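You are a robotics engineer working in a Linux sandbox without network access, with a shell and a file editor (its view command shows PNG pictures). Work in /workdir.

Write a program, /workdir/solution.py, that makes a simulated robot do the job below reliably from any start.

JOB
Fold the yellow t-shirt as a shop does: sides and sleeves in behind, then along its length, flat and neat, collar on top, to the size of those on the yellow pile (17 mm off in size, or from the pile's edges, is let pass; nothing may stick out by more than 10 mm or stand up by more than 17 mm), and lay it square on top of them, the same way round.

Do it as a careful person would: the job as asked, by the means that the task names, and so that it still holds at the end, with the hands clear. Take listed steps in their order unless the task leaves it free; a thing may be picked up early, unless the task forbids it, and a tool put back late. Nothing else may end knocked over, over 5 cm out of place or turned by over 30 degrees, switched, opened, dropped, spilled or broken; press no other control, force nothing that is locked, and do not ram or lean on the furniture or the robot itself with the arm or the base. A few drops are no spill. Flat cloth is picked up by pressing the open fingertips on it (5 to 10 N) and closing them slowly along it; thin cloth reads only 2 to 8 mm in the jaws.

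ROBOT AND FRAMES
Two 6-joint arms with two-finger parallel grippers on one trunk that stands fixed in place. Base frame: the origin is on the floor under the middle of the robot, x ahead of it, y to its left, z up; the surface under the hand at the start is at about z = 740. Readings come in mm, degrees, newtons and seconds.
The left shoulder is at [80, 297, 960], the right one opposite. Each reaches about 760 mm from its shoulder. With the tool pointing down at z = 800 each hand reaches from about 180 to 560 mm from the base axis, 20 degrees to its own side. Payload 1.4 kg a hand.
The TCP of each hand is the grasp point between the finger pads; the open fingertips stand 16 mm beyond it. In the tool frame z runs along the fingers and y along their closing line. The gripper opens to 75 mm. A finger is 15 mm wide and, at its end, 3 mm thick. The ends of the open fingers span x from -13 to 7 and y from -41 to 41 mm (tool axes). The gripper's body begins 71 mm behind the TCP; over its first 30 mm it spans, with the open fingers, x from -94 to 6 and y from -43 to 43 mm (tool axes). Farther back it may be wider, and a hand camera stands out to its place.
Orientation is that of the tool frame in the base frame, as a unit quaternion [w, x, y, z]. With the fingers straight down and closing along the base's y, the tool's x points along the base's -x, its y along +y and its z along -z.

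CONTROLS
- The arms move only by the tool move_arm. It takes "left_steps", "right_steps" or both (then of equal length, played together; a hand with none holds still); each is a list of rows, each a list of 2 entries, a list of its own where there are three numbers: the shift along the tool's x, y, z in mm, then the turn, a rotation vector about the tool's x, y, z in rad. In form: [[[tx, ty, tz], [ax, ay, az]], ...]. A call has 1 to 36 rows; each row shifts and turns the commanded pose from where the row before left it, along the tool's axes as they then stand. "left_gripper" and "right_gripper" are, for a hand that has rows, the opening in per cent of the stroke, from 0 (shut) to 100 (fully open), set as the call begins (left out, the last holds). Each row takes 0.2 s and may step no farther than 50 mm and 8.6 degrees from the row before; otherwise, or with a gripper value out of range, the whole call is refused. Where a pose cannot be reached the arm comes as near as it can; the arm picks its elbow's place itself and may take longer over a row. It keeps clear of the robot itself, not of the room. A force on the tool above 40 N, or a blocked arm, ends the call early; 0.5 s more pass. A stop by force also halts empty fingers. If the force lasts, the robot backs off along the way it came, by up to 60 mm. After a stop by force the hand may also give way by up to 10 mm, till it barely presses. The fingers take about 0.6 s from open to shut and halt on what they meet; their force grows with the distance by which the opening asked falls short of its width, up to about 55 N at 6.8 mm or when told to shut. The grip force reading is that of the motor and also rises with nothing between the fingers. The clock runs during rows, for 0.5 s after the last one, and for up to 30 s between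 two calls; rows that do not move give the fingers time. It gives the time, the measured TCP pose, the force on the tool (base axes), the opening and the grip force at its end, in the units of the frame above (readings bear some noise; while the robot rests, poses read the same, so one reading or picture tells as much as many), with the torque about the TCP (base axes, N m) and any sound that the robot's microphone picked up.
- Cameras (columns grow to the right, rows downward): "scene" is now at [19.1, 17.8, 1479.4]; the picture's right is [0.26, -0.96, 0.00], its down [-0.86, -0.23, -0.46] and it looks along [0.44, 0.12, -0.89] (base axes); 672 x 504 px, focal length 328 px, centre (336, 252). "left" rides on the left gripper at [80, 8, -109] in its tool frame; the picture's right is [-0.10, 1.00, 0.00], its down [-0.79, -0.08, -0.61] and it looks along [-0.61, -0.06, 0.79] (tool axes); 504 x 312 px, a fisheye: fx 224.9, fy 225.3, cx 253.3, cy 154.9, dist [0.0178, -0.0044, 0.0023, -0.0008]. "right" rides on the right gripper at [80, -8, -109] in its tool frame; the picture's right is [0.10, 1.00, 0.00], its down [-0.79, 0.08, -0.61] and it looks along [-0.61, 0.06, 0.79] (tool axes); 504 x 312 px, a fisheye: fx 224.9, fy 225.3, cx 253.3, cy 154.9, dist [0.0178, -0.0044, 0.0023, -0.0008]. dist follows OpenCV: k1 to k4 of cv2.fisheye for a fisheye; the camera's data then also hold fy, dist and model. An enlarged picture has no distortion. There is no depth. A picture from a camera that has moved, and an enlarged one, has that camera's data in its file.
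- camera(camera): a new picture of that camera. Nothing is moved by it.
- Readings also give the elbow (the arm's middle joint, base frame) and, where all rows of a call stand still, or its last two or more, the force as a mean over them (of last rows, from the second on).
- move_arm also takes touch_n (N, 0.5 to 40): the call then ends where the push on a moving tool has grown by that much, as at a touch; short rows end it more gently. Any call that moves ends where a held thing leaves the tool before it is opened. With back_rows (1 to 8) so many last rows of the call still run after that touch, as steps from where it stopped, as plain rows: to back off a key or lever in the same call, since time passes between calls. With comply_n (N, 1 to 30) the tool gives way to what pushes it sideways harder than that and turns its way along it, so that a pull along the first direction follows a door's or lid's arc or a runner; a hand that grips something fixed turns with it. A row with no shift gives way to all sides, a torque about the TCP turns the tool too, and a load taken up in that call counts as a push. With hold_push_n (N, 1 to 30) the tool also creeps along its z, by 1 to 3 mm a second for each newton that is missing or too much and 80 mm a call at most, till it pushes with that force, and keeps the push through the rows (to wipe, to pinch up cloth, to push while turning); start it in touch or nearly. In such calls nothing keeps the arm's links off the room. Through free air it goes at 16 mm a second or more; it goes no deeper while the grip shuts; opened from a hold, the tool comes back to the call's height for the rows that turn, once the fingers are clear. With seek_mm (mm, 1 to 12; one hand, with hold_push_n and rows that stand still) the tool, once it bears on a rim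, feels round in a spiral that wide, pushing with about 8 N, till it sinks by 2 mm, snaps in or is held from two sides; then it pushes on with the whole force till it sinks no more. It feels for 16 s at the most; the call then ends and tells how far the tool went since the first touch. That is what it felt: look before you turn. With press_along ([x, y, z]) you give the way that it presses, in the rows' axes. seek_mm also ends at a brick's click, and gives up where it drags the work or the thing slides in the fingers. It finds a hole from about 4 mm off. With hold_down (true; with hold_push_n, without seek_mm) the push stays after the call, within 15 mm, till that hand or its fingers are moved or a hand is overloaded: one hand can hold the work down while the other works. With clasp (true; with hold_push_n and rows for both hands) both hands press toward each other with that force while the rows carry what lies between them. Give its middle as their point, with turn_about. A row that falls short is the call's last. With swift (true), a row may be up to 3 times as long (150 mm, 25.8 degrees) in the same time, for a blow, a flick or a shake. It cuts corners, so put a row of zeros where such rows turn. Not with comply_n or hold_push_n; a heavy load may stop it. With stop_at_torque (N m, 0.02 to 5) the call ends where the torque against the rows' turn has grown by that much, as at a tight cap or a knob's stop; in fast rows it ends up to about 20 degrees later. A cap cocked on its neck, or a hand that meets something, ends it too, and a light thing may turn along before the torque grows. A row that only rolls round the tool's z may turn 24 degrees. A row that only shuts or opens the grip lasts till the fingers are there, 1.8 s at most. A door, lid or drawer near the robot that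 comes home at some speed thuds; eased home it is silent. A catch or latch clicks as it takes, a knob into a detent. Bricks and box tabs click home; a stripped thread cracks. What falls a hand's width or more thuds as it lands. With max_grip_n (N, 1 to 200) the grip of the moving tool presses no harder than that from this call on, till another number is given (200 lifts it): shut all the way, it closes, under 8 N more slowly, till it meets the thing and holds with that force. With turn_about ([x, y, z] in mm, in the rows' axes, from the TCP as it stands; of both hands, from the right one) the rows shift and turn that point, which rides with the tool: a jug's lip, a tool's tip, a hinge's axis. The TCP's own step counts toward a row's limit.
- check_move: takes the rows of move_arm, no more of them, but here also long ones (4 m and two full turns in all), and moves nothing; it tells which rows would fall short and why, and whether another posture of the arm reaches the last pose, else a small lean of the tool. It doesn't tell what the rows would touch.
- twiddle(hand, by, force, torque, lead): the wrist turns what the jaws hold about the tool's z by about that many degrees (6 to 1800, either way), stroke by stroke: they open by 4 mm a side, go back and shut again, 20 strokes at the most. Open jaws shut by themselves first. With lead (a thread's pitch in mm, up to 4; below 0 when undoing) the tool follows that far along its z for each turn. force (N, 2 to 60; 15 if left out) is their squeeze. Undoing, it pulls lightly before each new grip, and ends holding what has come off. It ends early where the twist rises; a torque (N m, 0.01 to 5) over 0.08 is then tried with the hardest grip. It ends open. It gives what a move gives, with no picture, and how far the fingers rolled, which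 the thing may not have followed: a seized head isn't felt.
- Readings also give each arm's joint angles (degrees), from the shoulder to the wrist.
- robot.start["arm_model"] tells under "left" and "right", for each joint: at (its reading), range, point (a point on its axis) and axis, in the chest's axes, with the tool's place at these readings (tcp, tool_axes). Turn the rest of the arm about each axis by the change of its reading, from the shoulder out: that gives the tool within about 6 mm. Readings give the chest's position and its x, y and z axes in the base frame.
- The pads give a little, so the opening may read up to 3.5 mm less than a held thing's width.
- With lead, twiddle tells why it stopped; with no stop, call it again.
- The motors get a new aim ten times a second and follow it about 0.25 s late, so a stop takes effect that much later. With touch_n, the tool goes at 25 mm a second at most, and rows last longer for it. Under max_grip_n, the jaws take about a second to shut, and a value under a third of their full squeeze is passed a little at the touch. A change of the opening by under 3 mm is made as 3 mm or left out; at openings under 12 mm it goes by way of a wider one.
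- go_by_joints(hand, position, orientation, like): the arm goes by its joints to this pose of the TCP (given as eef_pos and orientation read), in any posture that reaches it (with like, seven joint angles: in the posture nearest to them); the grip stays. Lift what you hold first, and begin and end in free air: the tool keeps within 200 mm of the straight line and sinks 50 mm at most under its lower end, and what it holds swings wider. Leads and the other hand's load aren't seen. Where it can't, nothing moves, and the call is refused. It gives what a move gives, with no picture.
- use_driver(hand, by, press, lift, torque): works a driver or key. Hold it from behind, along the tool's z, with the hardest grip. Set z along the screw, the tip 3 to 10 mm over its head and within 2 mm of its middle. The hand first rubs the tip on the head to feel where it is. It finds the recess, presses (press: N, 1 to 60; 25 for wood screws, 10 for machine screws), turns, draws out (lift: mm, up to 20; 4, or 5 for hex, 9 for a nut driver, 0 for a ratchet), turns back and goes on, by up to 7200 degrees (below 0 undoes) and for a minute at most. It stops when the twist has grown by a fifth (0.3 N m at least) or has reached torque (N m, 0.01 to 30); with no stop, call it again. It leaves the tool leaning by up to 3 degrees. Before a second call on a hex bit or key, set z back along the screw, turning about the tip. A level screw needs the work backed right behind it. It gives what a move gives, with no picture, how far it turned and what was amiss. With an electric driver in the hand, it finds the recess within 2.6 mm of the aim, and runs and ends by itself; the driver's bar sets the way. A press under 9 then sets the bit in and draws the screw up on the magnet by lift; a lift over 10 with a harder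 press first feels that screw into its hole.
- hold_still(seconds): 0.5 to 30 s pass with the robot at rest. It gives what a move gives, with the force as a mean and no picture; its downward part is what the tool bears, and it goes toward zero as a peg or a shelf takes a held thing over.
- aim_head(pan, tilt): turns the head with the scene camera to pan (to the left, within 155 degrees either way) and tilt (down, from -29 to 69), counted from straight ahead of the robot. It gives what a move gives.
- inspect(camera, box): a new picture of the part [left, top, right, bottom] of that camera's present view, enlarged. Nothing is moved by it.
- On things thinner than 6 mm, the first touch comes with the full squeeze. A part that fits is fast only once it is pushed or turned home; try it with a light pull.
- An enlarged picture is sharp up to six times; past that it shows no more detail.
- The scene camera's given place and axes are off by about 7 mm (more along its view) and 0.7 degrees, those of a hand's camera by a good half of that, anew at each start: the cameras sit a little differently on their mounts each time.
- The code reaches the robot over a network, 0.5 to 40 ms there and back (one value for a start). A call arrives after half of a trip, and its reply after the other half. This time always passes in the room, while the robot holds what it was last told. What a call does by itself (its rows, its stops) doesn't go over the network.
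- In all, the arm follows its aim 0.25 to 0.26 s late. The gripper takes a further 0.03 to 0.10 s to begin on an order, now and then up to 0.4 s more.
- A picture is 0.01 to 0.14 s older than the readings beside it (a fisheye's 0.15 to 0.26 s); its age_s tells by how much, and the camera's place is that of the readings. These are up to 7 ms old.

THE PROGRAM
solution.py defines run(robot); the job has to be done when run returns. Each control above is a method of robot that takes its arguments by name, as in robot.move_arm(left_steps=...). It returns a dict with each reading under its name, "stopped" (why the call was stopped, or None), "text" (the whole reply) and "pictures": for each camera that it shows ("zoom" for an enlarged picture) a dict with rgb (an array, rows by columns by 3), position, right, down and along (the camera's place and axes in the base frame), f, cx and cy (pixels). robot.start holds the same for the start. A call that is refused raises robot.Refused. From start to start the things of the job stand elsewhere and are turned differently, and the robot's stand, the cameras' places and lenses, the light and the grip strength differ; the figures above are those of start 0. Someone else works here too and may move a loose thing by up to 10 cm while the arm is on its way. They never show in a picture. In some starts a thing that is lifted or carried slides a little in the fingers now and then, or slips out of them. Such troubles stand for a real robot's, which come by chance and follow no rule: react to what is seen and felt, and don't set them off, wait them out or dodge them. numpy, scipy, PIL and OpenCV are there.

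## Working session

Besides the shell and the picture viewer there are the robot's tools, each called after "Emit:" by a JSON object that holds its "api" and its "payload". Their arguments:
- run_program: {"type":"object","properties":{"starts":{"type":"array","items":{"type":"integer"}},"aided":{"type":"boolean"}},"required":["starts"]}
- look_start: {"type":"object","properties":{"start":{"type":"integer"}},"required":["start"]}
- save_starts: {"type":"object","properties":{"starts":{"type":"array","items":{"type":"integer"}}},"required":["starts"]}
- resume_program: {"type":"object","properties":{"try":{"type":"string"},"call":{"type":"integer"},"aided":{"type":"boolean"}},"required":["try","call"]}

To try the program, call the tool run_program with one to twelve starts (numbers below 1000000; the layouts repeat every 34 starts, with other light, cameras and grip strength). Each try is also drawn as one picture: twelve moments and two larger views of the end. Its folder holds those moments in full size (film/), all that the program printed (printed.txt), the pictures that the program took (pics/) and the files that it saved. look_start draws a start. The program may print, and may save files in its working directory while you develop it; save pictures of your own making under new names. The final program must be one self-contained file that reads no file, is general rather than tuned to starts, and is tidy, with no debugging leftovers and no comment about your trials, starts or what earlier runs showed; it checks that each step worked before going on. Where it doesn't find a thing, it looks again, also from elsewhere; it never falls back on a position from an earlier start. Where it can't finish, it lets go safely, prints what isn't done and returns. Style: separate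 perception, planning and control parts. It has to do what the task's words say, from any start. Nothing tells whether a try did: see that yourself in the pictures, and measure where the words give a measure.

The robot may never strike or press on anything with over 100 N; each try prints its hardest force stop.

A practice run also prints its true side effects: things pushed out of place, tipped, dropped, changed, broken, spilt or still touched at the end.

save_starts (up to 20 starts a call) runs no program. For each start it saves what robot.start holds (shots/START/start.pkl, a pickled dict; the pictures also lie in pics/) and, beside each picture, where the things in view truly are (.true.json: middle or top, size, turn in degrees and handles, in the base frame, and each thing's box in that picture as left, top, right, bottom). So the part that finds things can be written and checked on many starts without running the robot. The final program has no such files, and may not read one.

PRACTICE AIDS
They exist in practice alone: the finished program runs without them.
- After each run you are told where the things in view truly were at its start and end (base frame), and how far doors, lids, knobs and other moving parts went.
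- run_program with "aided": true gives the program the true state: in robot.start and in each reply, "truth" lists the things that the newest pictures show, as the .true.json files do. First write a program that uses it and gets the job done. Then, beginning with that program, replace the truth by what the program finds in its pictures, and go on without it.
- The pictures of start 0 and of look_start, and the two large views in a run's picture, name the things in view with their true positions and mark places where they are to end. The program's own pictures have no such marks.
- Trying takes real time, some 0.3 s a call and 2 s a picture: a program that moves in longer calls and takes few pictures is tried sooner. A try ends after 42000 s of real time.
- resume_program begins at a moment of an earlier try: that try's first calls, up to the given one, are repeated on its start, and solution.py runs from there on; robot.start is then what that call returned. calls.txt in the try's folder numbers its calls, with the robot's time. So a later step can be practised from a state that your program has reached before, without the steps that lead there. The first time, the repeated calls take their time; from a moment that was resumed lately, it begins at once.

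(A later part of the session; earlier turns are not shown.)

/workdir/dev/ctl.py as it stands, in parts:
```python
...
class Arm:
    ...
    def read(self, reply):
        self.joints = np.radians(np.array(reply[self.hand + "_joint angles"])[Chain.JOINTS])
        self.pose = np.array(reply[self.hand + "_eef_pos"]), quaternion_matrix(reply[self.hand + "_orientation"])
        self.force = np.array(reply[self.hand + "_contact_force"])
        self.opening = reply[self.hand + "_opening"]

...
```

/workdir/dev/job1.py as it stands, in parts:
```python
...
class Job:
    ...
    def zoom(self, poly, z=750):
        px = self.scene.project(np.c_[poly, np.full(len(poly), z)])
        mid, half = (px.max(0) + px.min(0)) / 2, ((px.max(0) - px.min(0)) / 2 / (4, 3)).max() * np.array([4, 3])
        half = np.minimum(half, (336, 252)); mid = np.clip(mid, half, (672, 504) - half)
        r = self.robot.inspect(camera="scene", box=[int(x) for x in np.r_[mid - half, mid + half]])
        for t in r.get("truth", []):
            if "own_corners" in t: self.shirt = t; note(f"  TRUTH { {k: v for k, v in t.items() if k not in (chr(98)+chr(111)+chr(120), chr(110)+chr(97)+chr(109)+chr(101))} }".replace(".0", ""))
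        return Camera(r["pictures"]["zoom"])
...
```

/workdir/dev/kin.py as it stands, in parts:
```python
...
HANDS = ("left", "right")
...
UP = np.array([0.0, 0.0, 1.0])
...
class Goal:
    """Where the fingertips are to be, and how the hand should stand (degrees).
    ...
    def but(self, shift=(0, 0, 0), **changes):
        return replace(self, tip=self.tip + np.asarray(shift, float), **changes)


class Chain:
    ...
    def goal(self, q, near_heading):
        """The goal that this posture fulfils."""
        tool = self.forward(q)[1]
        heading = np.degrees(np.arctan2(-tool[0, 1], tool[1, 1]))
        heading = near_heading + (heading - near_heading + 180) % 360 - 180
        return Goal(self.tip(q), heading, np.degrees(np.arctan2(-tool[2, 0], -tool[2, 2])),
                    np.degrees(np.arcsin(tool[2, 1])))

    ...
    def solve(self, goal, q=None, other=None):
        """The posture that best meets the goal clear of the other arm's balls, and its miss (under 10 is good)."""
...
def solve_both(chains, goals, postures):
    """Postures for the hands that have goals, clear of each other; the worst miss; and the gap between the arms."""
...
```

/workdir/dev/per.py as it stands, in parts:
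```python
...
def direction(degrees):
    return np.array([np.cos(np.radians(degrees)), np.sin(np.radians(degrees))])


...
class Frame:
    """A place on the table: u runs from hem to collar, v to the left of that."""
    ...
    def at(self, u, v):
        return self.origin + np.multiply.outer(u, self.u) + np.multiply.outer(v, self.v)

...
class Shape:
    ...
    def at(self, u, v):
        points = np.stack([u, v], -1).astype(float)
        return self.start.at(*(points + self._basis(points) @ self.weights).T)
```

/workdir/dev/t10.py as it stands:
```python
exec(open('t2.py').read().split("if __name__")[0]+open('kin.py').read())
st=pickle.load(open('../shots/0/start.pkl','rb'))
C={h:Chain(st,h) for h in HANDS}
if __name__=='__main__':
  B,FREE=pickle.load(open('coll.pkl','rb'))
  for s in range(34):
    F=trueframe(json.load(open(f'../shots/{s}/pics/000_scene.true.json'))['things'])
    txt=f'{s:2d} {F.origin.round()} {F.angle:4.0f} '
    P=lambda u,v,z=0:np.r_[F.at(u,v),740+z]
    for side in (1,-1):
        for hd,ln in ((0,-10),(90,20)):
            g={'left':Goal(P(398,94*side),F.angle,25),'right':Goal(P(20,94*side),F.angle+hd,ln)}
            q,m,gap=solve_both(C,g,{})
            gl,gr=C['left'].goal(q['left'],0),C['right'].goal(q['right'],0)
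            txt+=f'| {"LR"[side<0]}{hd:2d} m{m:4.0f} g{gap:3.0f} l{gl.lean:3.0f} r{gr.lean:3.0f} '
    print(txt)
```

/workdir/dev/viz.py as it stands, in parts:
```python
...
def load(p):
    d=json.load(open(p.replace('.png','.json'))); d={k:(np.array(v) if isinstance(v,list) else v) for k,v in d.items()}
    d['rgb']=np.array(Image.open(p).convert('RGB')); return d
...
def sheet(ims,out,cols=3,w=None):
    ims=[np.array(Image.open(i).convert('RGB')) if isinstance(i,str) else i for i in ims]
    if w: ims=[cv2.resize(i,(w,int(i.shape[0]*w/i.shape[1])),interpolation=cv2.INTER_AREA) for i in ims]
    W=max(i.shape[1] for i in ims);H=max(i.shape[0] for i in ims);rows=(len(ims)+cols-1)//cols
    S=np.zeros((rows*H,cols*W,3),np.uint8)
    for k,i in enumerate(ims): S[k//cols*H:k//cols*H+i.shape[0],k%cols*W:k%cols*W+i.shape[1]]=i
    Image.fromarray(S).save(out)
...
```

View /tmp/a.png

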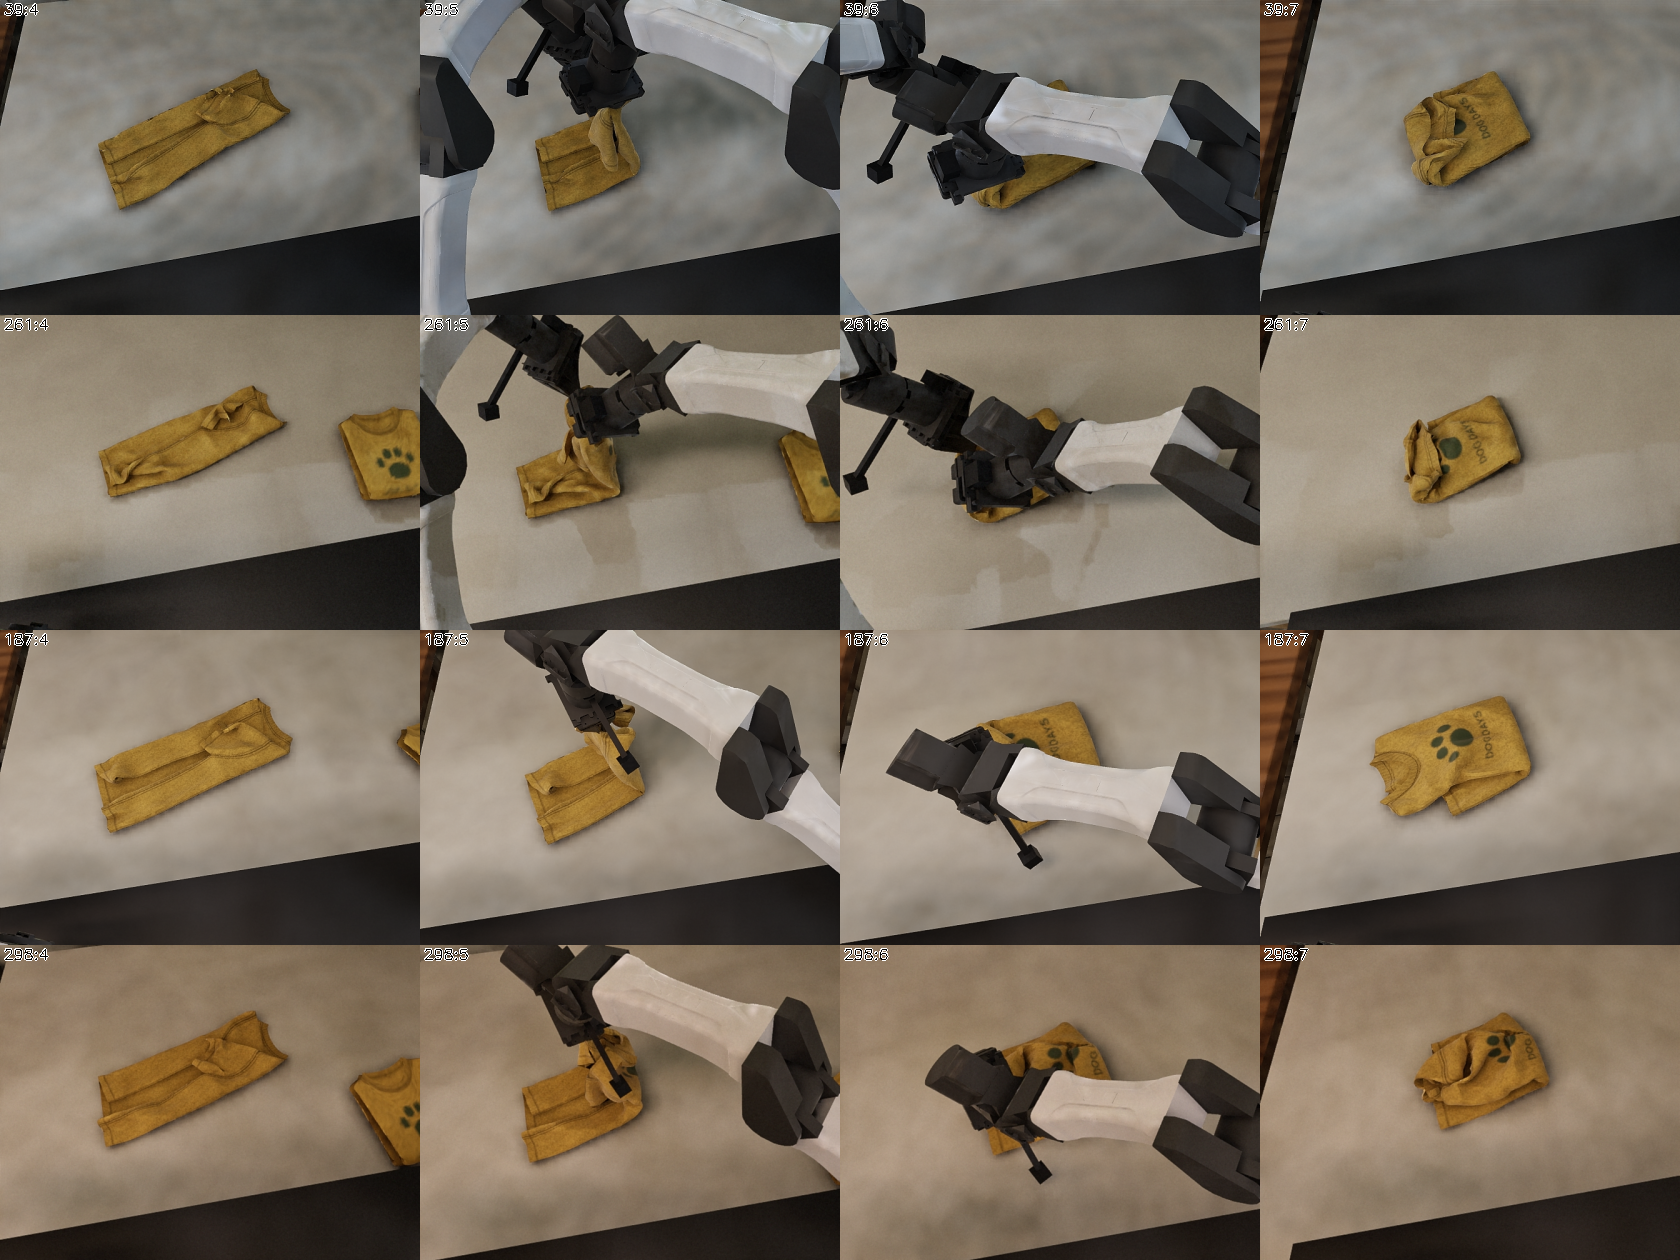

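```bash
cd /workdir/runs; for s in 187 298 39; do echo "== $s"; grep -A200 "^2:" 011_start$s/log.txt | grep -vE "TRUTH|sees|costs|hard" | sed 's/array//g' | cut -c1-170 | head -52; done; grep -h "real=" 011_start187/log.txt | tr '\n' ' '
```

```text
== 187
2: shift [-3.   7.8] -0.2 share 0.98 strain 0.7
  far edge [82. 87. 87. 83. 81. 76. 77. 81. 87. 90.]
  STOP stopped in row 5 (left hand): the force on the tool passed its limit at 43 N (the readings are from after the stop); the commanded pose is now the measured one
  deeper ['left', 'right']
[press] t=69.4 real=799 gap=113
    l tip=[263.5 253.2 742.6] e=[-2.   0.7 10.2] h/l/t=-71/3/0 F=[-7.  -4.3 35.6] o=39.4
    r tip=[269.5 -72.4 737.9] e=[ 1.5  0.1 11.6] h/l/t=106/7/-0 F=[-3.7  0.1 16.3] o=39.7
[shut] t=72.0 real=866 gap=108
    l tip=[280.6 257.9 742.6] e=[15.1  5.5 10.2] h/l/t=-71/3/5 F=[-3.3 -1.3 31.4] o=2.9
    r tip=[286.5 -64.  737.3] e=[18.4  8.5 11.1] h/l/t=106/7/-5 F=[-1.3 -0.6 15.9] o=3.2
  landed {'left': ([11. ,  7.2,  0.6]), 'right': ([14.4,  5.4, -4.7])}
  got {'left': ([   0.1, -133.6]), 'right': ([ 309.9, -221.1])}
[laid] t=76.7 real=1031 gap=109
    l tip=[357.9 280.7 753.9] e=[-2.4 -1.3 -6.1] h/l/t=-74/8/-1 F=[ 0.4 -0.8  2.5] o=2.9
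    r tip=[491.8  -2.6 751.9] e=[-3.3 -1.6 -8.1] h/l/t=107/7/1 F=[-1.5  0.   1.5] o=3.2
3: shift [ -4.  -13.3] 0.6 left [85. 90. 90. 87. 85. 80. 83. 85. 89. 89.] right [-85. -88. -89. -87. -86. -84. -84. -84. -85. -84.] collar 431.04999999999995
[press] t=94.5 real=1171 gap=388
    r tip=[521.1 -87.8 744.7] e=[ 6.7  2.7 16.7] h/l/t=17/21/0 F=[-2.  -0.3 12.2] o=46.1
[shut] t=100.0 real=1309 gap=388
    r tip=[528.2 -80.4 744.9] e=[13.9 10.1 16.9] h/l/t=17/23/2 F=[-3.  -0.9 10.2] o=0.0
  landed {'right': ([12.3,  9.3,  2.9])}
  MISSED ['right']
[press] t=103.6 real=1391 gap=387
    r tip=[520.9 -81.9 745. ] e=[ 6.5  8.6 17. ] h/l/t=17/21/1 F=[-0.6 -0.6 10.3] o=53.4
[shut] t=106.4 real=1463 gap=386
    r tip=[523.7 -71.1 745.3] e=[ 9.3 19.4 17.3] h/l/t=18/23/4 F=[-1.6 -0.8  9.9] o=5.5
  landed {'right': ([ 7.7, 18.6,  3.3])}
  got {'right': ([389.6,  12.9])}
[mid] t=109.8 real=1561 gap=271
    r tip=[463.7 104.2 908.6] e=[-4.4 -1.7 -9.6] h/l/t=18/27/0 F=[-4.3 -4.7 -2.2] o=5.2
[laid] t=113.4 real=1756 gap=138
    r tip=[413.4 288.8 769.7] e=[1.  6.  7.7] h/l/t=23/48/7 F=[-2.6 -4.9  2.2] o=5.2
4: shift [16.4 -2.3] -3.4 size 243 195
  drag path [[526.0, 155.0], [528.0, 6.0], [479.0, -173.0], [444.0, -310.0], [382.0, -457.0], [319.0, -604.0]] predicted angle error 1.7
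  heading 40.0 pull -37
[press] t=137.8 real=2010 gap=295
    r tip=[529.3 161.9 756.6] e=[10.7 13.8 28.6] h/l/t=40/35/1 F=[-0.9 -1.6  6.1] o=60.3
[shut] t=140.5 real=2132 gap=295
    r tip=[527.  169.2 756.3] e=[ 8.3 21.1 28.3] h/l/t=40/35/3 F=[0.2 2.1 7.2] o=6.7
  landed {'right': ([ 1.1, 14. , 14.3])}
[laid] t=152.3 real=2667 gap=535
    r tip=[ 320.4 -603.3  795.6] e=[1.4 1.  5.6] h/l/t=-18/25/0 F=[-1.4  1.9  8.3] o=6.4
[end] t=157.3 real=2797 gap=463
    l tip=[150.6 536.7 998. ] e=[ 0.6 -3.3 -2. ] h/l/t=71/9/1 F=[0.4 2.  0.9] o=40.0
    r tip=[  90.5 -542.1  998.8] e=[ 0.5 -2.1 -1.2] h/l/t=-82/10/-1 F=[ 0.1  0.4 -1.2] o=55.1
== 298
2: shift [-8.6 18.9] 0.1 share 0.99 strain 0.7
  far edge [ 81.  80.  79.  80.  79.  78.  81.  86. 101. 102.]
[press] t=76.5 real=903 gap=124
    l tip=[272.1 266.4 739.7] e=[-6.1  2.3 11.7] h/l/t=-71/7/-0 F=[-4.1 -3.1 28.5] o=40.0
    r tip=[282.6 -43.6 738.6] e=[-1.4 -0.8 10.6] h/l/t=108/8/0 F=[-1.3 -2.5 10.6] o=40.3
[shut] t=79.3 real=974 gap=119
    l tip=[291.  271.6 739.7] e=[12.8  7.4 11.7] h/l/t=-71/6/4 F=[-3.3 -0.8 23.4] o=2.5
    r tip=[292.6 -35.9 738. ] e=[ 8.6  6.8 10. ] h/l/t=108/8/-3 F=[-1.5 -2.4 11.6] o=2.9
  landed {'left': ([12.8,  7.4, -2.3]), 'right': ([ 8.6,  6.8, -4. ])}
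  got {'left': ([  -4.8, -130.7]), 'right': ([ 289.6, -219.4])}
[laid] t=84.1 real=1103 gap=149
    l tip=[367.9 295.3 759.1] e=[-4.9 -1.4 -0.9] h/l/t=-74/8/-1 F=[-0.5  0.3  0.9] o=2.5
    r tip=[510.1  32.9 760.8] e=[2.1 2.7 0.8] h/l/t=106/21/-7 F=[-1.3 -1.  -0.2] o=2.9
3: shift [ -0.  -15.1] 1.8 left [59. 89. 85. 85. 84. 82. 84. 83. 94. 95.] right [-81. -86. -85. -86. -86. -86. -84. -84. -80. -70.] collar 413.0
[press] t=102.2 real=1213 gap=404
    r tip=[530.2 -62.5 740. ] e=[ 4.7  4.2 12. ] h/l/t=18/21/1 F=[ 0.5 -0.1 10.3] o=45.7
[shut] t=105.2 real=1289 gap=404
    r tip=[533.  -53.4 739.9] e=[ 7.6 13.2 11.9] h/l/t=18/22/3 F=[-0.6 -0.6  8.6] o=3.2
  landed {'right': ([ 4.9, 11.9, -2.1])}
  got {'right': ([377.3,   8.5])}
[mid] t=109.2 real=1382 gap=288
    r tip=[471.5 131.4 930.9] e=[0.3 3.8 8.1] h/l/t=20/40/4 F=[ 2.4  3.5 -0.3] o=3.2
[laid] t=113.2 real=1475 gap=185
    r tip=[415.7 307.  767.6] e=[ 6.4 -1.7  5.6] h/l/t=31/54/15 F=[-0.2 -1.2  2. ] o=3.2
4: shift [-8.9  5. ] -0.3 size 196 173
  drag path [[531.0, 157.0], [528.0, 52.0], [474.0, -75.0], [422.0, -179.0], [325.0, -306.0], [229.0, -434.0]] predicted angle error 3.2
  heading 40.0 pull -32
[press] t=137.2 real=1723 gap=312
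    r tip=[531.8 161.1 747.7] e=[ 7.9 11.1 19.7] h/l/t=40/43/1 F=[-3.  -3.3  3.8] o=60.1
[shut] t=139.9 real=1853 gap=311
    r tip=[526.4 165.2 747.2] e=[ 2.5 15.2 19.2] h/l/t=41/43/2 F=[-4.5 -3.8  4.5] o=4.0
  landed {'right': ([-5. ,  7.9,  5.2])}
[laid] t=151.6 real=2378 gap=530
    r tip=[ 226.  -433.1  794.6] e=[-2.8  1.1  4.6] h/l/t=-34/-9/-2 F=[-2.1  1.1  3.7] o=4.0
[end] t=156.8 real=2469 gap=473
    l tip=[148.1 538.4 999.3] e=[-1.9 -1.6 -0.7] h/l/t=71/10/0 F=[-1.8 -1.4 -3.1] o=40.3
    r tip=[  90.2 -542.8  999.2] e=[ 0.2 -2.8 -0.8] h/l/t=-82/10/1 F=[ 0.7  2.6 -1.3] o=54.7
== 39
2: shift [3.9 4.9] 2.9 share 1.00 strain 0.7
  far edge [86. 85. 86. 84. 83. 79. 75. 83. 89. 93.]
  STOP stopped in row 5 (left hand): the force on the tool passed its limit at 40 N (the readings are from after the stop); the commanded pose is now the measured one
  deeper ['left', 'right']
  deeper ['left']
  STOP stopped in row 1 (left hand): the force on the tool passed its limit at 40 N (the readings are from after the stop); the commanded pose is now the measured one
[press] t=74.2 real=907 gap=113
    l tip=[267.8 234.9 748.6] e=[0. 0. 0.] h/l/t=-69/7/0 F=[-2.9 -1.6 14.3] o=39.8
    r tip=[291.4 -79.  736.6] e=[ 0.2 -0.2 14. ] h/l/t=109/8/1 F=[-2.2  0.5  6.9] o=40.3
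[shut] t=76.1 real=962 gap=111
    l tip=[272.8 236.1 749.1] e=[5.  1.2 0.5] h/l/t=-69/6/2 F=[-0.2  0.3  9.4] o=2.4
    r tip=[293.6 -77.4 736.6] e=[ 2.5  1.4 14.1] h/l/t=109/8/0 F=[0.3 0.  2.3] o=3.1
  landed {'left': ([1.2, 2.3, 7.1]), 'right': ([-0.2, -1.1, -5.4])}
  got {'left': ([   4. , -144.9]), 'right': ([ 305.8, -232.1])}
[laid] t=81.0 real=1097 gap=124
    l tip=[372.  271.8 753.9] e=[-2.  -0.9 -6.1] h/l/t=-71/8/-1 F=[-0.1  0.   6.1] o=2.2
    r tip=[528.5   8.3 782.2] e=[ 7.   3.2 22.2] h/l/t=110/13/-5 F=[-3.2 -2.2  0.3] o=3.1
3: shift [ -3.  -24.4] 2.9 left [85. 84. 87. 85. 84. 82. 78. 80. 78. 78.] right [-84. -90. -89. -83. -81. -78. -78. -82. -82. -76.] collar 423.04999999999995
  travel [('left', 'right')] gap 24
[press] t=103.0 real=1299 gap=26
    l tip=[602.2 -50.9 759.2] e=[ 15.7 -10.4  31.2] h/l/t=-37/35/-11 F=[-6.4  4.7  9.7] o=46.2
    r tip=[475.7 -93.9 749.5] e=[ 1.9  4.3 21.5] h/l/t=83/41/-8 F=[-0.2  0.2  1.2] o=46.2
[shut] t=104.9 real=1371 gap=31
    l tip=[604.4 -49.9 756.8] e=[17.9 -9.4 28.8] h/l/t=-38/35/-11 F=[-3.1  2.7  7.9] o=2.2
    r tip=[477.1 -96.5 747.6] e=[ 3.3  1.8 19.6] h/l/t=83/40/-9 F=[-0.6 -0.5  2.4] o=3.1
  landed {'left': ([10.1, -4.4, 14.8]), 'right': ([3.3, 1.8, 5.6])}
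  got {'left': ([393. ,  74.4]), 'right': ([386.7, -61.1])}
[mid] t=111.5 real=1582 gap=34
    l tip=[520.8 135.7 910.5] e=[ -7.4   4.  -16.9] h/l/t=-30/14/-13 F=[ 3.7 -0.5  0.2] o=2.0
    r tip=[401.7  80.5 944.2] e=[-1.6  1.1 21.9] h/l/t=112/21/-13 F=[-3.3 -4.3 -1.9] o=2.9
[laid] t=115.9 real=1824 gap=30
    l tip=[446.9 313.  755.6] e=[-5.  -0.3 -6.4] h/l/t=-30/17/-9 F=[-1.  -0.3  6.5] o=1.8
    r tip=[333.2 257.  784.9] e=[ 3.6  1.8 22.9] h/l/t=109/26/-12 F=[1.1 0.5 1.3] o=2.9
4: shift [27.   1.3] -2.6 size 192 177
  drag path [[517.0, 172.0], [597.0, -47.0], [624.0, -312.0], [548.0, -456.0], [398.0, -514.0], [249.0, -571.0]] predicted angle error 7.2
  heading 40.0 pull -31
[press] t=140.3 real=2075 gap=299
    r tip=[508.6 167.5 744.5] e=[-0.8  3.3 16.5] h/l/t=40/34/1 F=[-3.8 -3.8  2.3] o=59.8
[shut] t=142.7 real=2179 gap=300
    r tip=[506.1 169.4 746.3] e=[-3.3  5.3 18.3] h/l/t=40/33/2 F=[-5.1 -4.3  2.8] o=4.6
  landed {'right': ([-10.6,  -2.2,   4.3])}
[laid] t=156.2 real=2689 gap=528
    r tip=[ 252.8 -561.1  803.2] e=[ 4.   9.7 13.2] h/l/t=-56/24/1 F=[0.3 0.1 1.7] o=4.0
[end] t=160.3 real=2815 gap=463
    l tip=[149.7 538.5 996.2] e=[-0.3 -1.5 -3.8] h/l/t=70/9/1 F=[ 0.5 -2.6 -1.4] o=39.8
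    r tip=[  91.  -542.6 1014.6] e=[ 1.  -2.6 14.6] h/l/t=-83/11/-0 F=[ 0.1  1.1 -1.9] o=54.8
[press] t=14.9 real=56 gap=257 [shut] t=17.6 real=144 gap=256 [laid] t=22.2 real=298 gap=242 [press] t=39.2 real=404 gap=177 [shut] t=41.3 real=473 gap=176 [top] t=45.0 real=545 gap=224 [laid] t=49.9 real=676 gap=183 [press] t=69.4 real=799 gap=113 [shut] t=72.0 real=866 gap=108 [laid] t=76.7 real=1031 gap=109 [press] t=94.5 real=1171 gap=388 [shut] t=100.0 real=1309 gap=388 [press] t=103.6 real=1391 gap=387 [shut] t=106.4 real=1463 gap=386 [mid] t=109.8 real=1561 gap=271 [laid] t=113.4 real=1756 gap=138 [press] t=137.8 real=2010 gap=295 [shut] t=140.5 real=2132 gap=295 [laid] t=152.3 real=2667 gap=535 [end] t=157.3 real=2797 gap=463 
```

```bash
cd /workdir/dev; python3 - <<'E'
import cv2,numpy as np
from viz import sheet
from PIL import Image
ims=[]
for s in (187,298,150,335):
    a=np.array(Image.open(f'/workdir/runs/011_start{s}/top_3.png').convert('RGB'))[30:530,140:420]
    ims.append(cv2.resize(a,None,fx=1.5,fy=1.5,interpolation=cv2.INTER_CUBIC))
b=[cv2.resize(np.array(Image.open(f'/workdir/runs/011_start{s}/top_4.png').convert('RGB'))[20:330,40:320],None,fx=1.5,fy=1.5,interpolation=cv2.INTER_CUBIC) for s in (187,298,150,335)]
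Image.fromarray(np.vstack([np.hstack(ims),np.hstack(b)])).save('/tmp/a.png')
E
cd ../runs; for s in 187 298 150 335 39; do grep -o "'top_z': [0-9]*" 011_start$s/log.txt | cut -d' ' -f2 | tr '\n' ' '; echo; done; grep TRUTH 011_start187/log.txt | cut -c1-420
```

```text
748 760 1092 774 773 921 798 779 810 829 817 818 
748 764 1107 768 775 952 802 803 826 847 846 846 
748 764 1095 761 766 937 782 790 818 837 849 851 
748 771 1103 768 771 937 794 802 828 844 815 812 
750 760 1095 770 781 962 800 801 830 841 840 840 
  TRUTH {'centre': [470, -78, 742], 'corners': [[202, -176, 742], [513, -352, 743], [648, 135, 743], [292, 145, 742]], 'top_z': 748, 'own_corners': [[292, 145, 742], [202, -176, 742], [513, -352, 743], [648, 135, 743]], 'lies_open': 1, 'neck': [665, -132, 742]}
  TRUTH {'centre': [472, 127, 743], 'corners': [[254, 278, 742], [302, -79, 741], [733, 128, 741], [537, 401, 742]], 'top_z': 760, 'own_corners': [[537, 401, 742], [254, 278, 742], [302, -79, 741], [733, 128, 741]], 'lies_open': 0.96, 'neck': [541, -56, 742]}
  TRUTH {'centre': [227, 17, 962], 'corners': [[208, 239, 1077], [227, -189, 942], [259, -184, 1039], [255, 243, 852]], 'top_z': 1092, 'own_corners': [[251, 246, 841], [198, 213, 1021], [215, -103, 931], [261, -80, 748]], 'lies_open': 0.15, 'neck': [236, -178, 987]}
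  TRUTH {'centre': [423, 74, 745], 'corners': [[240, 262, 742], [295, -98, 750], [591, -62, 754], [470, 314, 749]], 'top_z': 774, 'own_corners': [[240, 262, 742], [417, 263, 747], [430, -58, 747], [282, -70, 741]], 'lies_open': 0.72, 'neck': [515, -96, 742]}
  TRUTH {'centre': [449, 85, 748], 'corners': [[299, 275, 751], [427, -113, 749], [587, -66, 754], [461, 319, 749]], 'top_z': 773, 'own_corners': [[347, 291, 760], [410, 266, 746], [426, -57, 746], [502, 18, 768]], 'lies_open': 0.49, 'neck': [510, -98, 742]}
  TRUTH {'centre': [440, 134, 804], 'corners': [[304, 245, 751], [391, 56, 754], [537, 116, 747], [461, 298, 751]], 'top_z': 921, 'own_corners': [[352, 264, 760], [413, 243, 745], [399, 86, 889], [485, 162, 871]], 'lies_open': 0.27, 'neck': [461, 100, 880]}
  TRUTH {'centre': [417, 231, 756], 'corners': [[301, 244, 749], [365, 114, 750], [523, 158, 752], [450, 322, 749]], 'top_z': 798, 'own_corners': [[350, 267, 745], [412, 249, 744], [350, 281, 760], [450, 322, 749]], 'lies_open': 0.22, 'neck': [416, 274, 763]}
  TRUTH {'centre': [417, 235, 752], 'corners': [[312, 324, 758], [362, 112, 761], [524, 155, 752], [472, 387, 745]], 'top_z': 779, 'own_corners': [[351, 264, 747], [414, 244, 745], [342, 287, 752], [459, 317, 743]], 'lies_open': 0.31, 'neck': [379, 361, 743]}
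  TRUTH {'centre': [447, -168, 757], 'corners': [[321, -206, 766], [458, -270, 785], [597, -114, 745], [444, -30, 760]], 'top_z': 810, 'own_corners': [[423, -99, 747], [452, -159, 745], [438, -77, 751], [535, -148, 742]], 'lies_open': 0.28, 'neck': [518, -59, 742]}
  TRUTH {'centre': [405, -352, 770], 'corners': [[278, -377, 762], [401, -453, 804], [556, -333, 744], [426, -217, 760]], 'top_z': 829, 'own_corners': [[389, -280, 748], [405, -343, 760], [410, -261, 750], [489, -351, 743]], 'lies_open': 0.27, 'neck': [491, -262, 742]}
  TRUTH {'centre': [356, -488, 792], 'corners': [[224, -503, 796], [345, -598, 791], [511, -467, 778], [380, -355, 797]], 'top_z': 817, 'own_corners': [[345, -411, 790], [360, -476, 786], [364, -399, 795], [449, -475, 788]], 'lies_open': 0.3, 'neck': [449, -398, 783]}
  TRUTH {'centre': [356, -488, 793], 'corners': [[223, -504, 795], [348, -609, 788], [511, -467, 776], [379, -353, 792]], 'top_z': 818, 'own_corners': [[345, -410, 789], [360, -475, 786], [364, -397, 794], [449, -475, 787]], 'lies_open': 0.31, 'neck': [449, -397, 783]}
```

View /tmp/a.png

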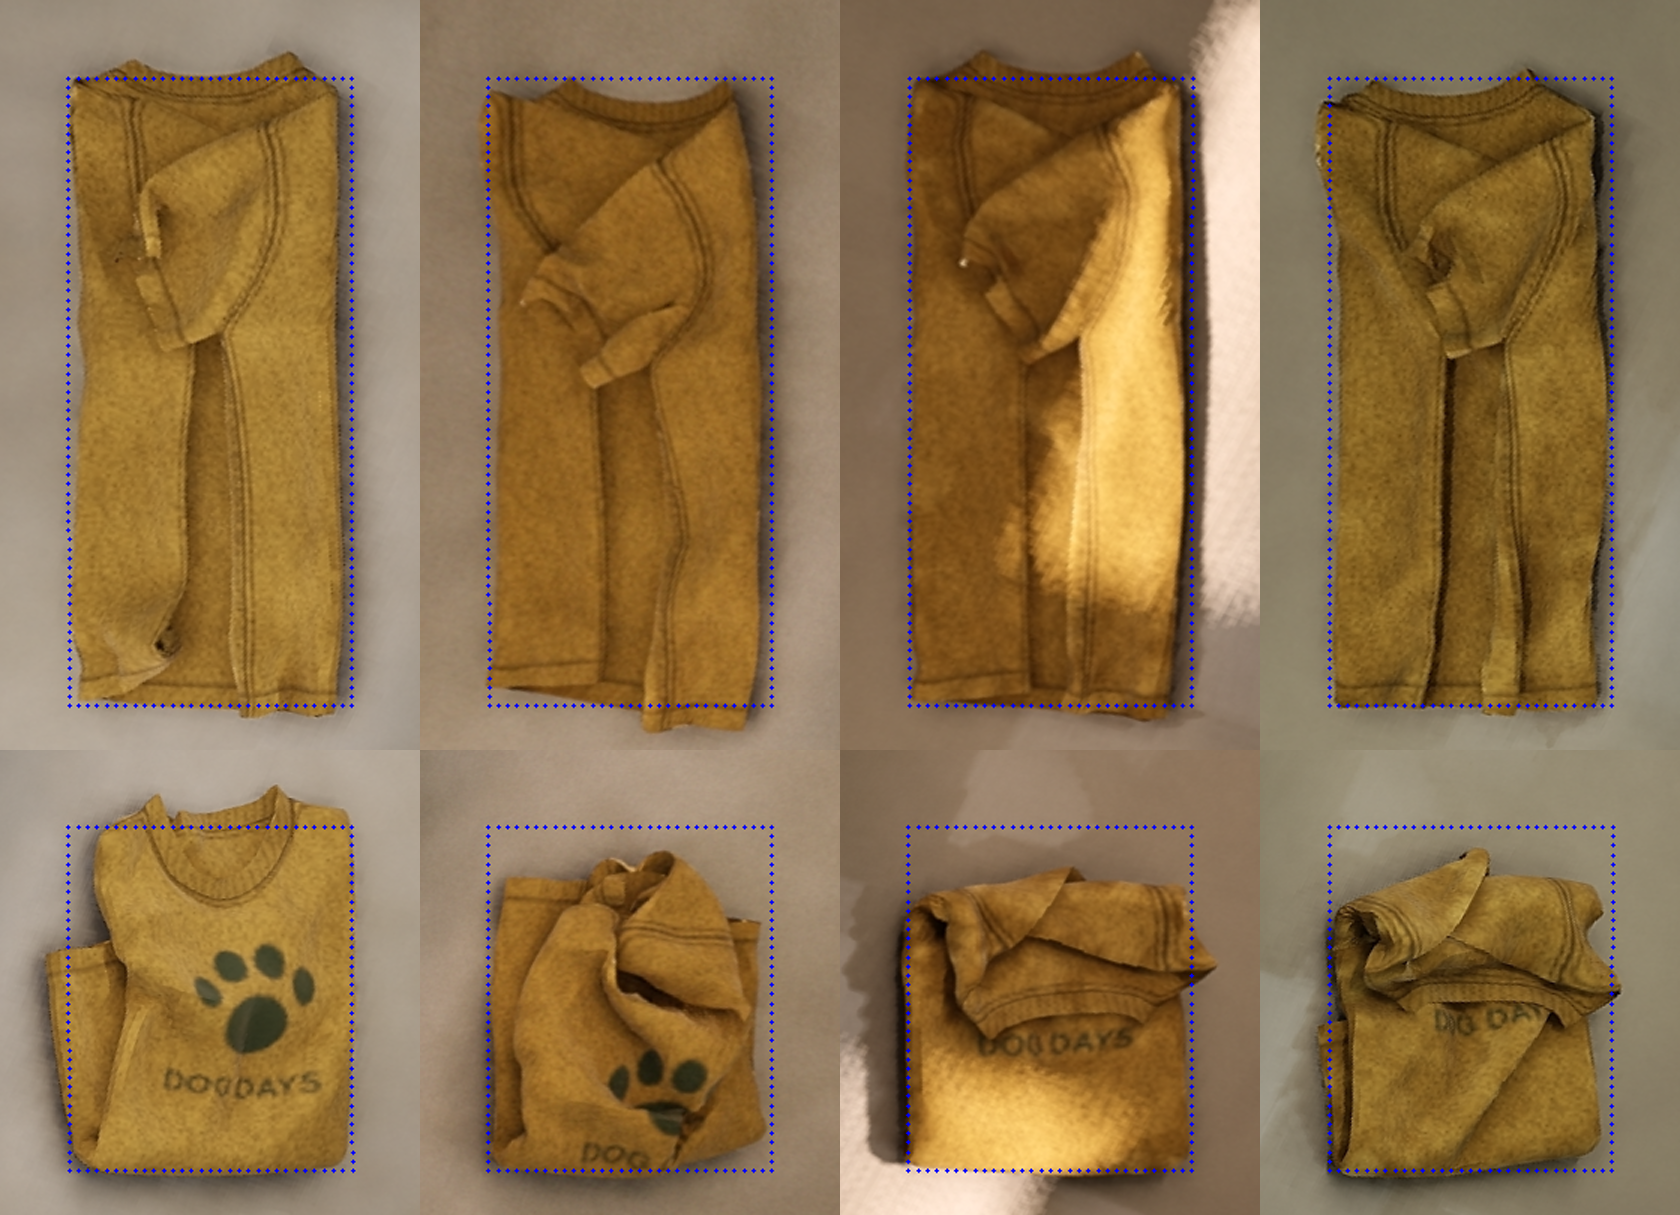

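```bash
cd /workdir/dev
cat > t14.py <<'E'
exec(open('t10.py').read().split("if __name__=='__main__':\n  B")[0])
import itertools,sys
def cen(x,y,a): return Frame(np.array([x,y])-215*direction(a),a)
def show(q,g): return '/'.join(f"{C[h].goal(q[h],g[h].heading).heading:.0f},{C[h].goal(q[h],0).lean:.0f},{C[h].goal(q[h],0).tilt:.0f}" for h in HANDS)
for th,cx,cy,pull in ((-75,465,100,0),(-85,465,150,60),(-85,465,190,100),(-100,465,150,60),(-85,370,120,80),(-100,370,120,80),(-70,370,140,60)):
    F=cen(cx,cy,th); P=lambda u,v,z=0:np.r_[F.at(u,v),740+z]; print(th,cx,cy,pull)
    for al,ar in ((0,0),(-20,0),(-20,25),(0,25),(20,25)):
        o=[];s=[]
        g={'left':Goal(P(412,76,2),th+90+al,15),'right':Goal(P(412,-76,2),th+90-ar,30)}
        ql,ml=C['left'].solve(g['left']); 
        q,m,gap=solve_both(C,g,{}); both=m
        g['left']=g['left'].but(UP*8,slack=1); q,m,gap=solve_both(C,g,{}); o.append((m,gap)); s.append(show(q,g))
        for u,z,k in ((412+pull*.3,90,.2),(205+pull,185,.5),(100+pull,130,.8),(pull-5,25,1)):
            g={'left':Goal(P(u,76,z),th+90+al*(1-2*k),15,slack=1),'right':Goal(P(u,-76,z),th+90-ar*(1-2*k),30,slack=1)}
            q,m,gap=solve_both(C,g,q); o.append((m,gap))
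        s.append(show(q,g)); o=np.array(o); print('   ',al,ar,f'left {ml:.0f} both {both:.0f}',o[:,0].round(),o[:,1].min().round(),s)
E
python3 t14.py
```

```text
-75 465 100 0
    0 0 left 16 both 304 [192.   4.   2.   2.   2.] 25.0 ['19,39,-14/16,47,-0', '15,3,3/26,45,12']
    -20 0 left 3 both 182 [ 5.  4. 33.  2.  2.] 38.0 ['-20,39,-14/15,35,0', '34,3,3/24,48,11']
    -20 25 left 3 both 267 [14.  3.  3.  2.  2.] 34.0 ['-16,36,-16/-1,46,1', '33,-2,1/33,47,8']
    0 25 left 16 both 370 [178.   5.  12.   1.   1.] 26.0 ['49,18,-58/-5,47,0', '13,6,-1/37,45,7']
    20 25 left 90 both 375 [ 5. 79.  2.  1.  1.] 37.0 ['57,2,-27/-9,46,-0', '-4,2,-1/45,45,5']
-85 465 150 60
    0 0 left 2 both 88 [ 5. 66.  4. 20.  3.] 36.0 ['32,4,-22/5,46,-0', '7,7,3/20,49,12']
    -20 0 left 1 both 272 [ 4.  3. 10. 15.  3.] 36.0 ['-28,30,-11/8,46,0', '24,7,1/13,46,19']
    -20 25 left 1 both 267 [7. 4. 4. 2. 3.] 34.0 ['-32,29,-10/-22,39,1', '21,3,-2/25,50,13']
    0 25 left 2 both 355 [ 5. 10. 31. 10.  2.] 36.0 ['35,10,-18/-22,46,0', '4,8,-0/32,48,9']
    20 25 left 4 both 275 [10.  7. 34. 14.  2.] 34.0 ['40,11,-20/-26,46,1', '-14,7,-1/38,50,8']
-85 465 190 100
    0 0 left 1 both 76 [ 4. 74.  9. 20.  3.] 36.0 ['25,5,-18/8,46,-0', '7,7,3/20,49,12']
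    -20 0 left 1 both 25 [44. 37.  7. 21.  3.] 28.0 ['13,14,-13/10,46,-1', '24,8,0/14,46,19']
    -20 25 left 1 both 35 [ 3.  4. 35.  2.  3.] 36.0 ['-33,28,-12/-20,45,1', '21,5,-3/25,49,15']
    0 25 left 1 both 65 [ 7.  9. 27. 14.  2.] 34.0 ['32,12,-16/-23,46,0', '4,8,-0/32,48,9']
    20 25 left 2 both 264 [ 7.  7. 11. 16.  2.] 35.0 ['36,11,-17/-25,46,0', '-14,7,-1/39,50,8']
-100 465 150 60
    0 0 left 1 both 62 [ 3.  7. 34. 30.  8.] 36.0 ['11,6,-17/-12,46,0', '-14,12,-4/36,55,15']
    -20 0 left 1 both 18 [95. 34. 11. 22.  6.] 28.0 ['-11,21,0/-7,47,-0', '12,11,-1/13,54,27']
    -20 25 left 1 both 37 [ 3. 14. 13. 36. 11.] 34.0 ['-48,28,-11/-34,45,1', '7,11,-4/20,55,22']
    0 25 left 1 both 360 [ 7. 11. 13. 36.  8.] 35.0 ['18,8,-17/-30,46,1', '-9,12,2/32,55,16']
    20 25 left 1 both 290 [ 8.  9. 12.  4.  4.] 35.0 ['19,9,-17/-31,46,1', '-30,15,0/31,54,17']
-85 370 120 80
    0 0 left 0 both 225 [31. 10.  2.  2.  8.] 33.0 ['28,-25,-35/-6,-17,1', '0,1,-7/-13,-11,35']
    -20 0 left 0 both 165 [23.  9.  2.  7. 10.] 34.0 ['-31,14,-21/-7,7,1', '17,-1,-7/-16,-15,45']
    -20 25 left 0 both 62 [12. 14. 10.  7.  5.] 35.0 ['-25,16,-15/-28,15,1', '22,-0,-1/47,54,22']
    0 25 left 0 both 160 [5. 8. 3. 1. 4.] 36.0 ['-8,9,-24/-22,6,0', '2,-1,-2/54,42,19']
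    20 25 left 0 both 52 [ 18. 268.  23.  11.  10.] 36.0 ['37,5,-12/-32,44,-0', '-9,1,-5/1,-4,45']
-100 370 120 80
    0 0 left 0 both 293 [27.  6.  6.  5.  8.] 34.0 ['-9,-2,-40/-21,-12,1', '6,-1,1/32,49,25']
    -20 0 left 0 both 820 [28.  7.  6.  3.  4.] 34.0 ['-26,0,-37/-22,-12,1', '25,-9,2/-14,10,23']
    -20 25 left 0 both 210 [59.  9.  7.  3.  4.] 33.0 ['10,-17,-28/-55,-20,1', '7,-0,-3/31,50,22']
    0 25 left 0 both 865 [49.  7.  5.  5.  3.] 33.0 ['16,-17,-32/-52,-18,1', '-12,1,-1/35,44,18']
    20 25 left 0 both 90 [104.  19.  12.   7.   2.] 34.0 ['9,2,-25/-64,-42,1', '-34,9,-8/34,36,13']
-70 370 140 60
    0 0 left 1 both 52 [ 8.  2.  2.  1. 13.] 35.0 ['38,5,-12/17,46,0', '25,1,1/-29,-35,30']
    -20 0 left 1 both 23 [ 8.  2.  2.  2. 13.] 35.0 ['9,4,-21/26,46,0', '37,2,1/-30,-40,26']
    -20 25 left 1 both 41 [ 6.  4.  1. 10.  3.] 34.0 ['-12,19,-17/-10,18,1', '48,9,14/73,26,3']
    0 25 left 1 both 187 [26.  6.  1.  8.  4.] 34.0 ['2,9,-13/-15,8,2', '16,2,-3/71,44,17']
    20 25 left 2 both 90 [3. 2. 1. 6. 3.] 35.0 ['50,8,-13/-5,45,0', '-1,3,-1/71,34,12']
```

```bash
cd /workdir/dev
python3 - <<'E'
import json,glob,numpy as np,cv2
from PIL import Image
from viz import sheet
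o=[]
for s in range(34):
    T=[t for t in json.load(open(f'/workdir/shots/{s}/pics/000_scene.true.json'))['things'] if 'size' in t]
    if T: t=max(T,key=lambda t:t['centre'][2]); o.append(f"{s}:({t['centre'][0]:.0f},{t['centre'][1]:.0f},{t['yaw']+90:.0f})")
print(' '.join(o))
ims=[sorted(glob.glob('/workdir/runs/011_start113/pics/*zoom.png'))[-1],'/workdir/runs/011_start39/pics/004_scene.png','/workdir/runs/011_start187/pics/004_scene.png','/workdir/runs/011_start224/pics/004_scene.png']
sheet(ims,'/tmp/a.png',2)
E
ls ../runs/011_start39/ ../runs/011_start39/film
```

```text
0:(367,-370,20) 1:(373,-417,1) 2:(404,-302,-13) 3:(370,-378,6) 4:(422,-376,16) 5:(370,-526,-18) 6:(324,-461,28) 7:(309,-401,-27) 8:(395,-349,0) 9:(368,-305,12) 10:(317,-292,30) 12:(365,-348,-20) 13:(319,-362,-2) 14:(275,-351,3) 15:(363,-464,18) 16:(479,-476,14) 17:(371,-486,28) 18:(396,-285,4) 19:(380,-452,-28) 20:(526,-349,-16) 21:(310,-425,-20) 22:(328,-383,3) 23:(363,-329,2) 25:(354,-352,-14) 26:(308,-332,14) 27:(406,-446,0) 28:(313,-513,6) 29:(337,-453,-1) 30:(484,-344,-20) 31:(364,-472,26) 32:(452,-307,-12) 33:(321,-425,-24)
../runs/011_start39/:
calls.txt
film
film.png
log.txt
pics
printed.txt
solution.py
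top_0.png
top_1.png
top_2.png
top_3.png
top_4.png
top_5.png

../runs/011_start39/film:
00_0s.png
01_6s.png
02_19s.png
03_32s.png
04_48s.png
05_62s.png
06_81s.png
07_98s.png
08_112s.png
09_126s.png
10_150s.png
11_160s.png
```

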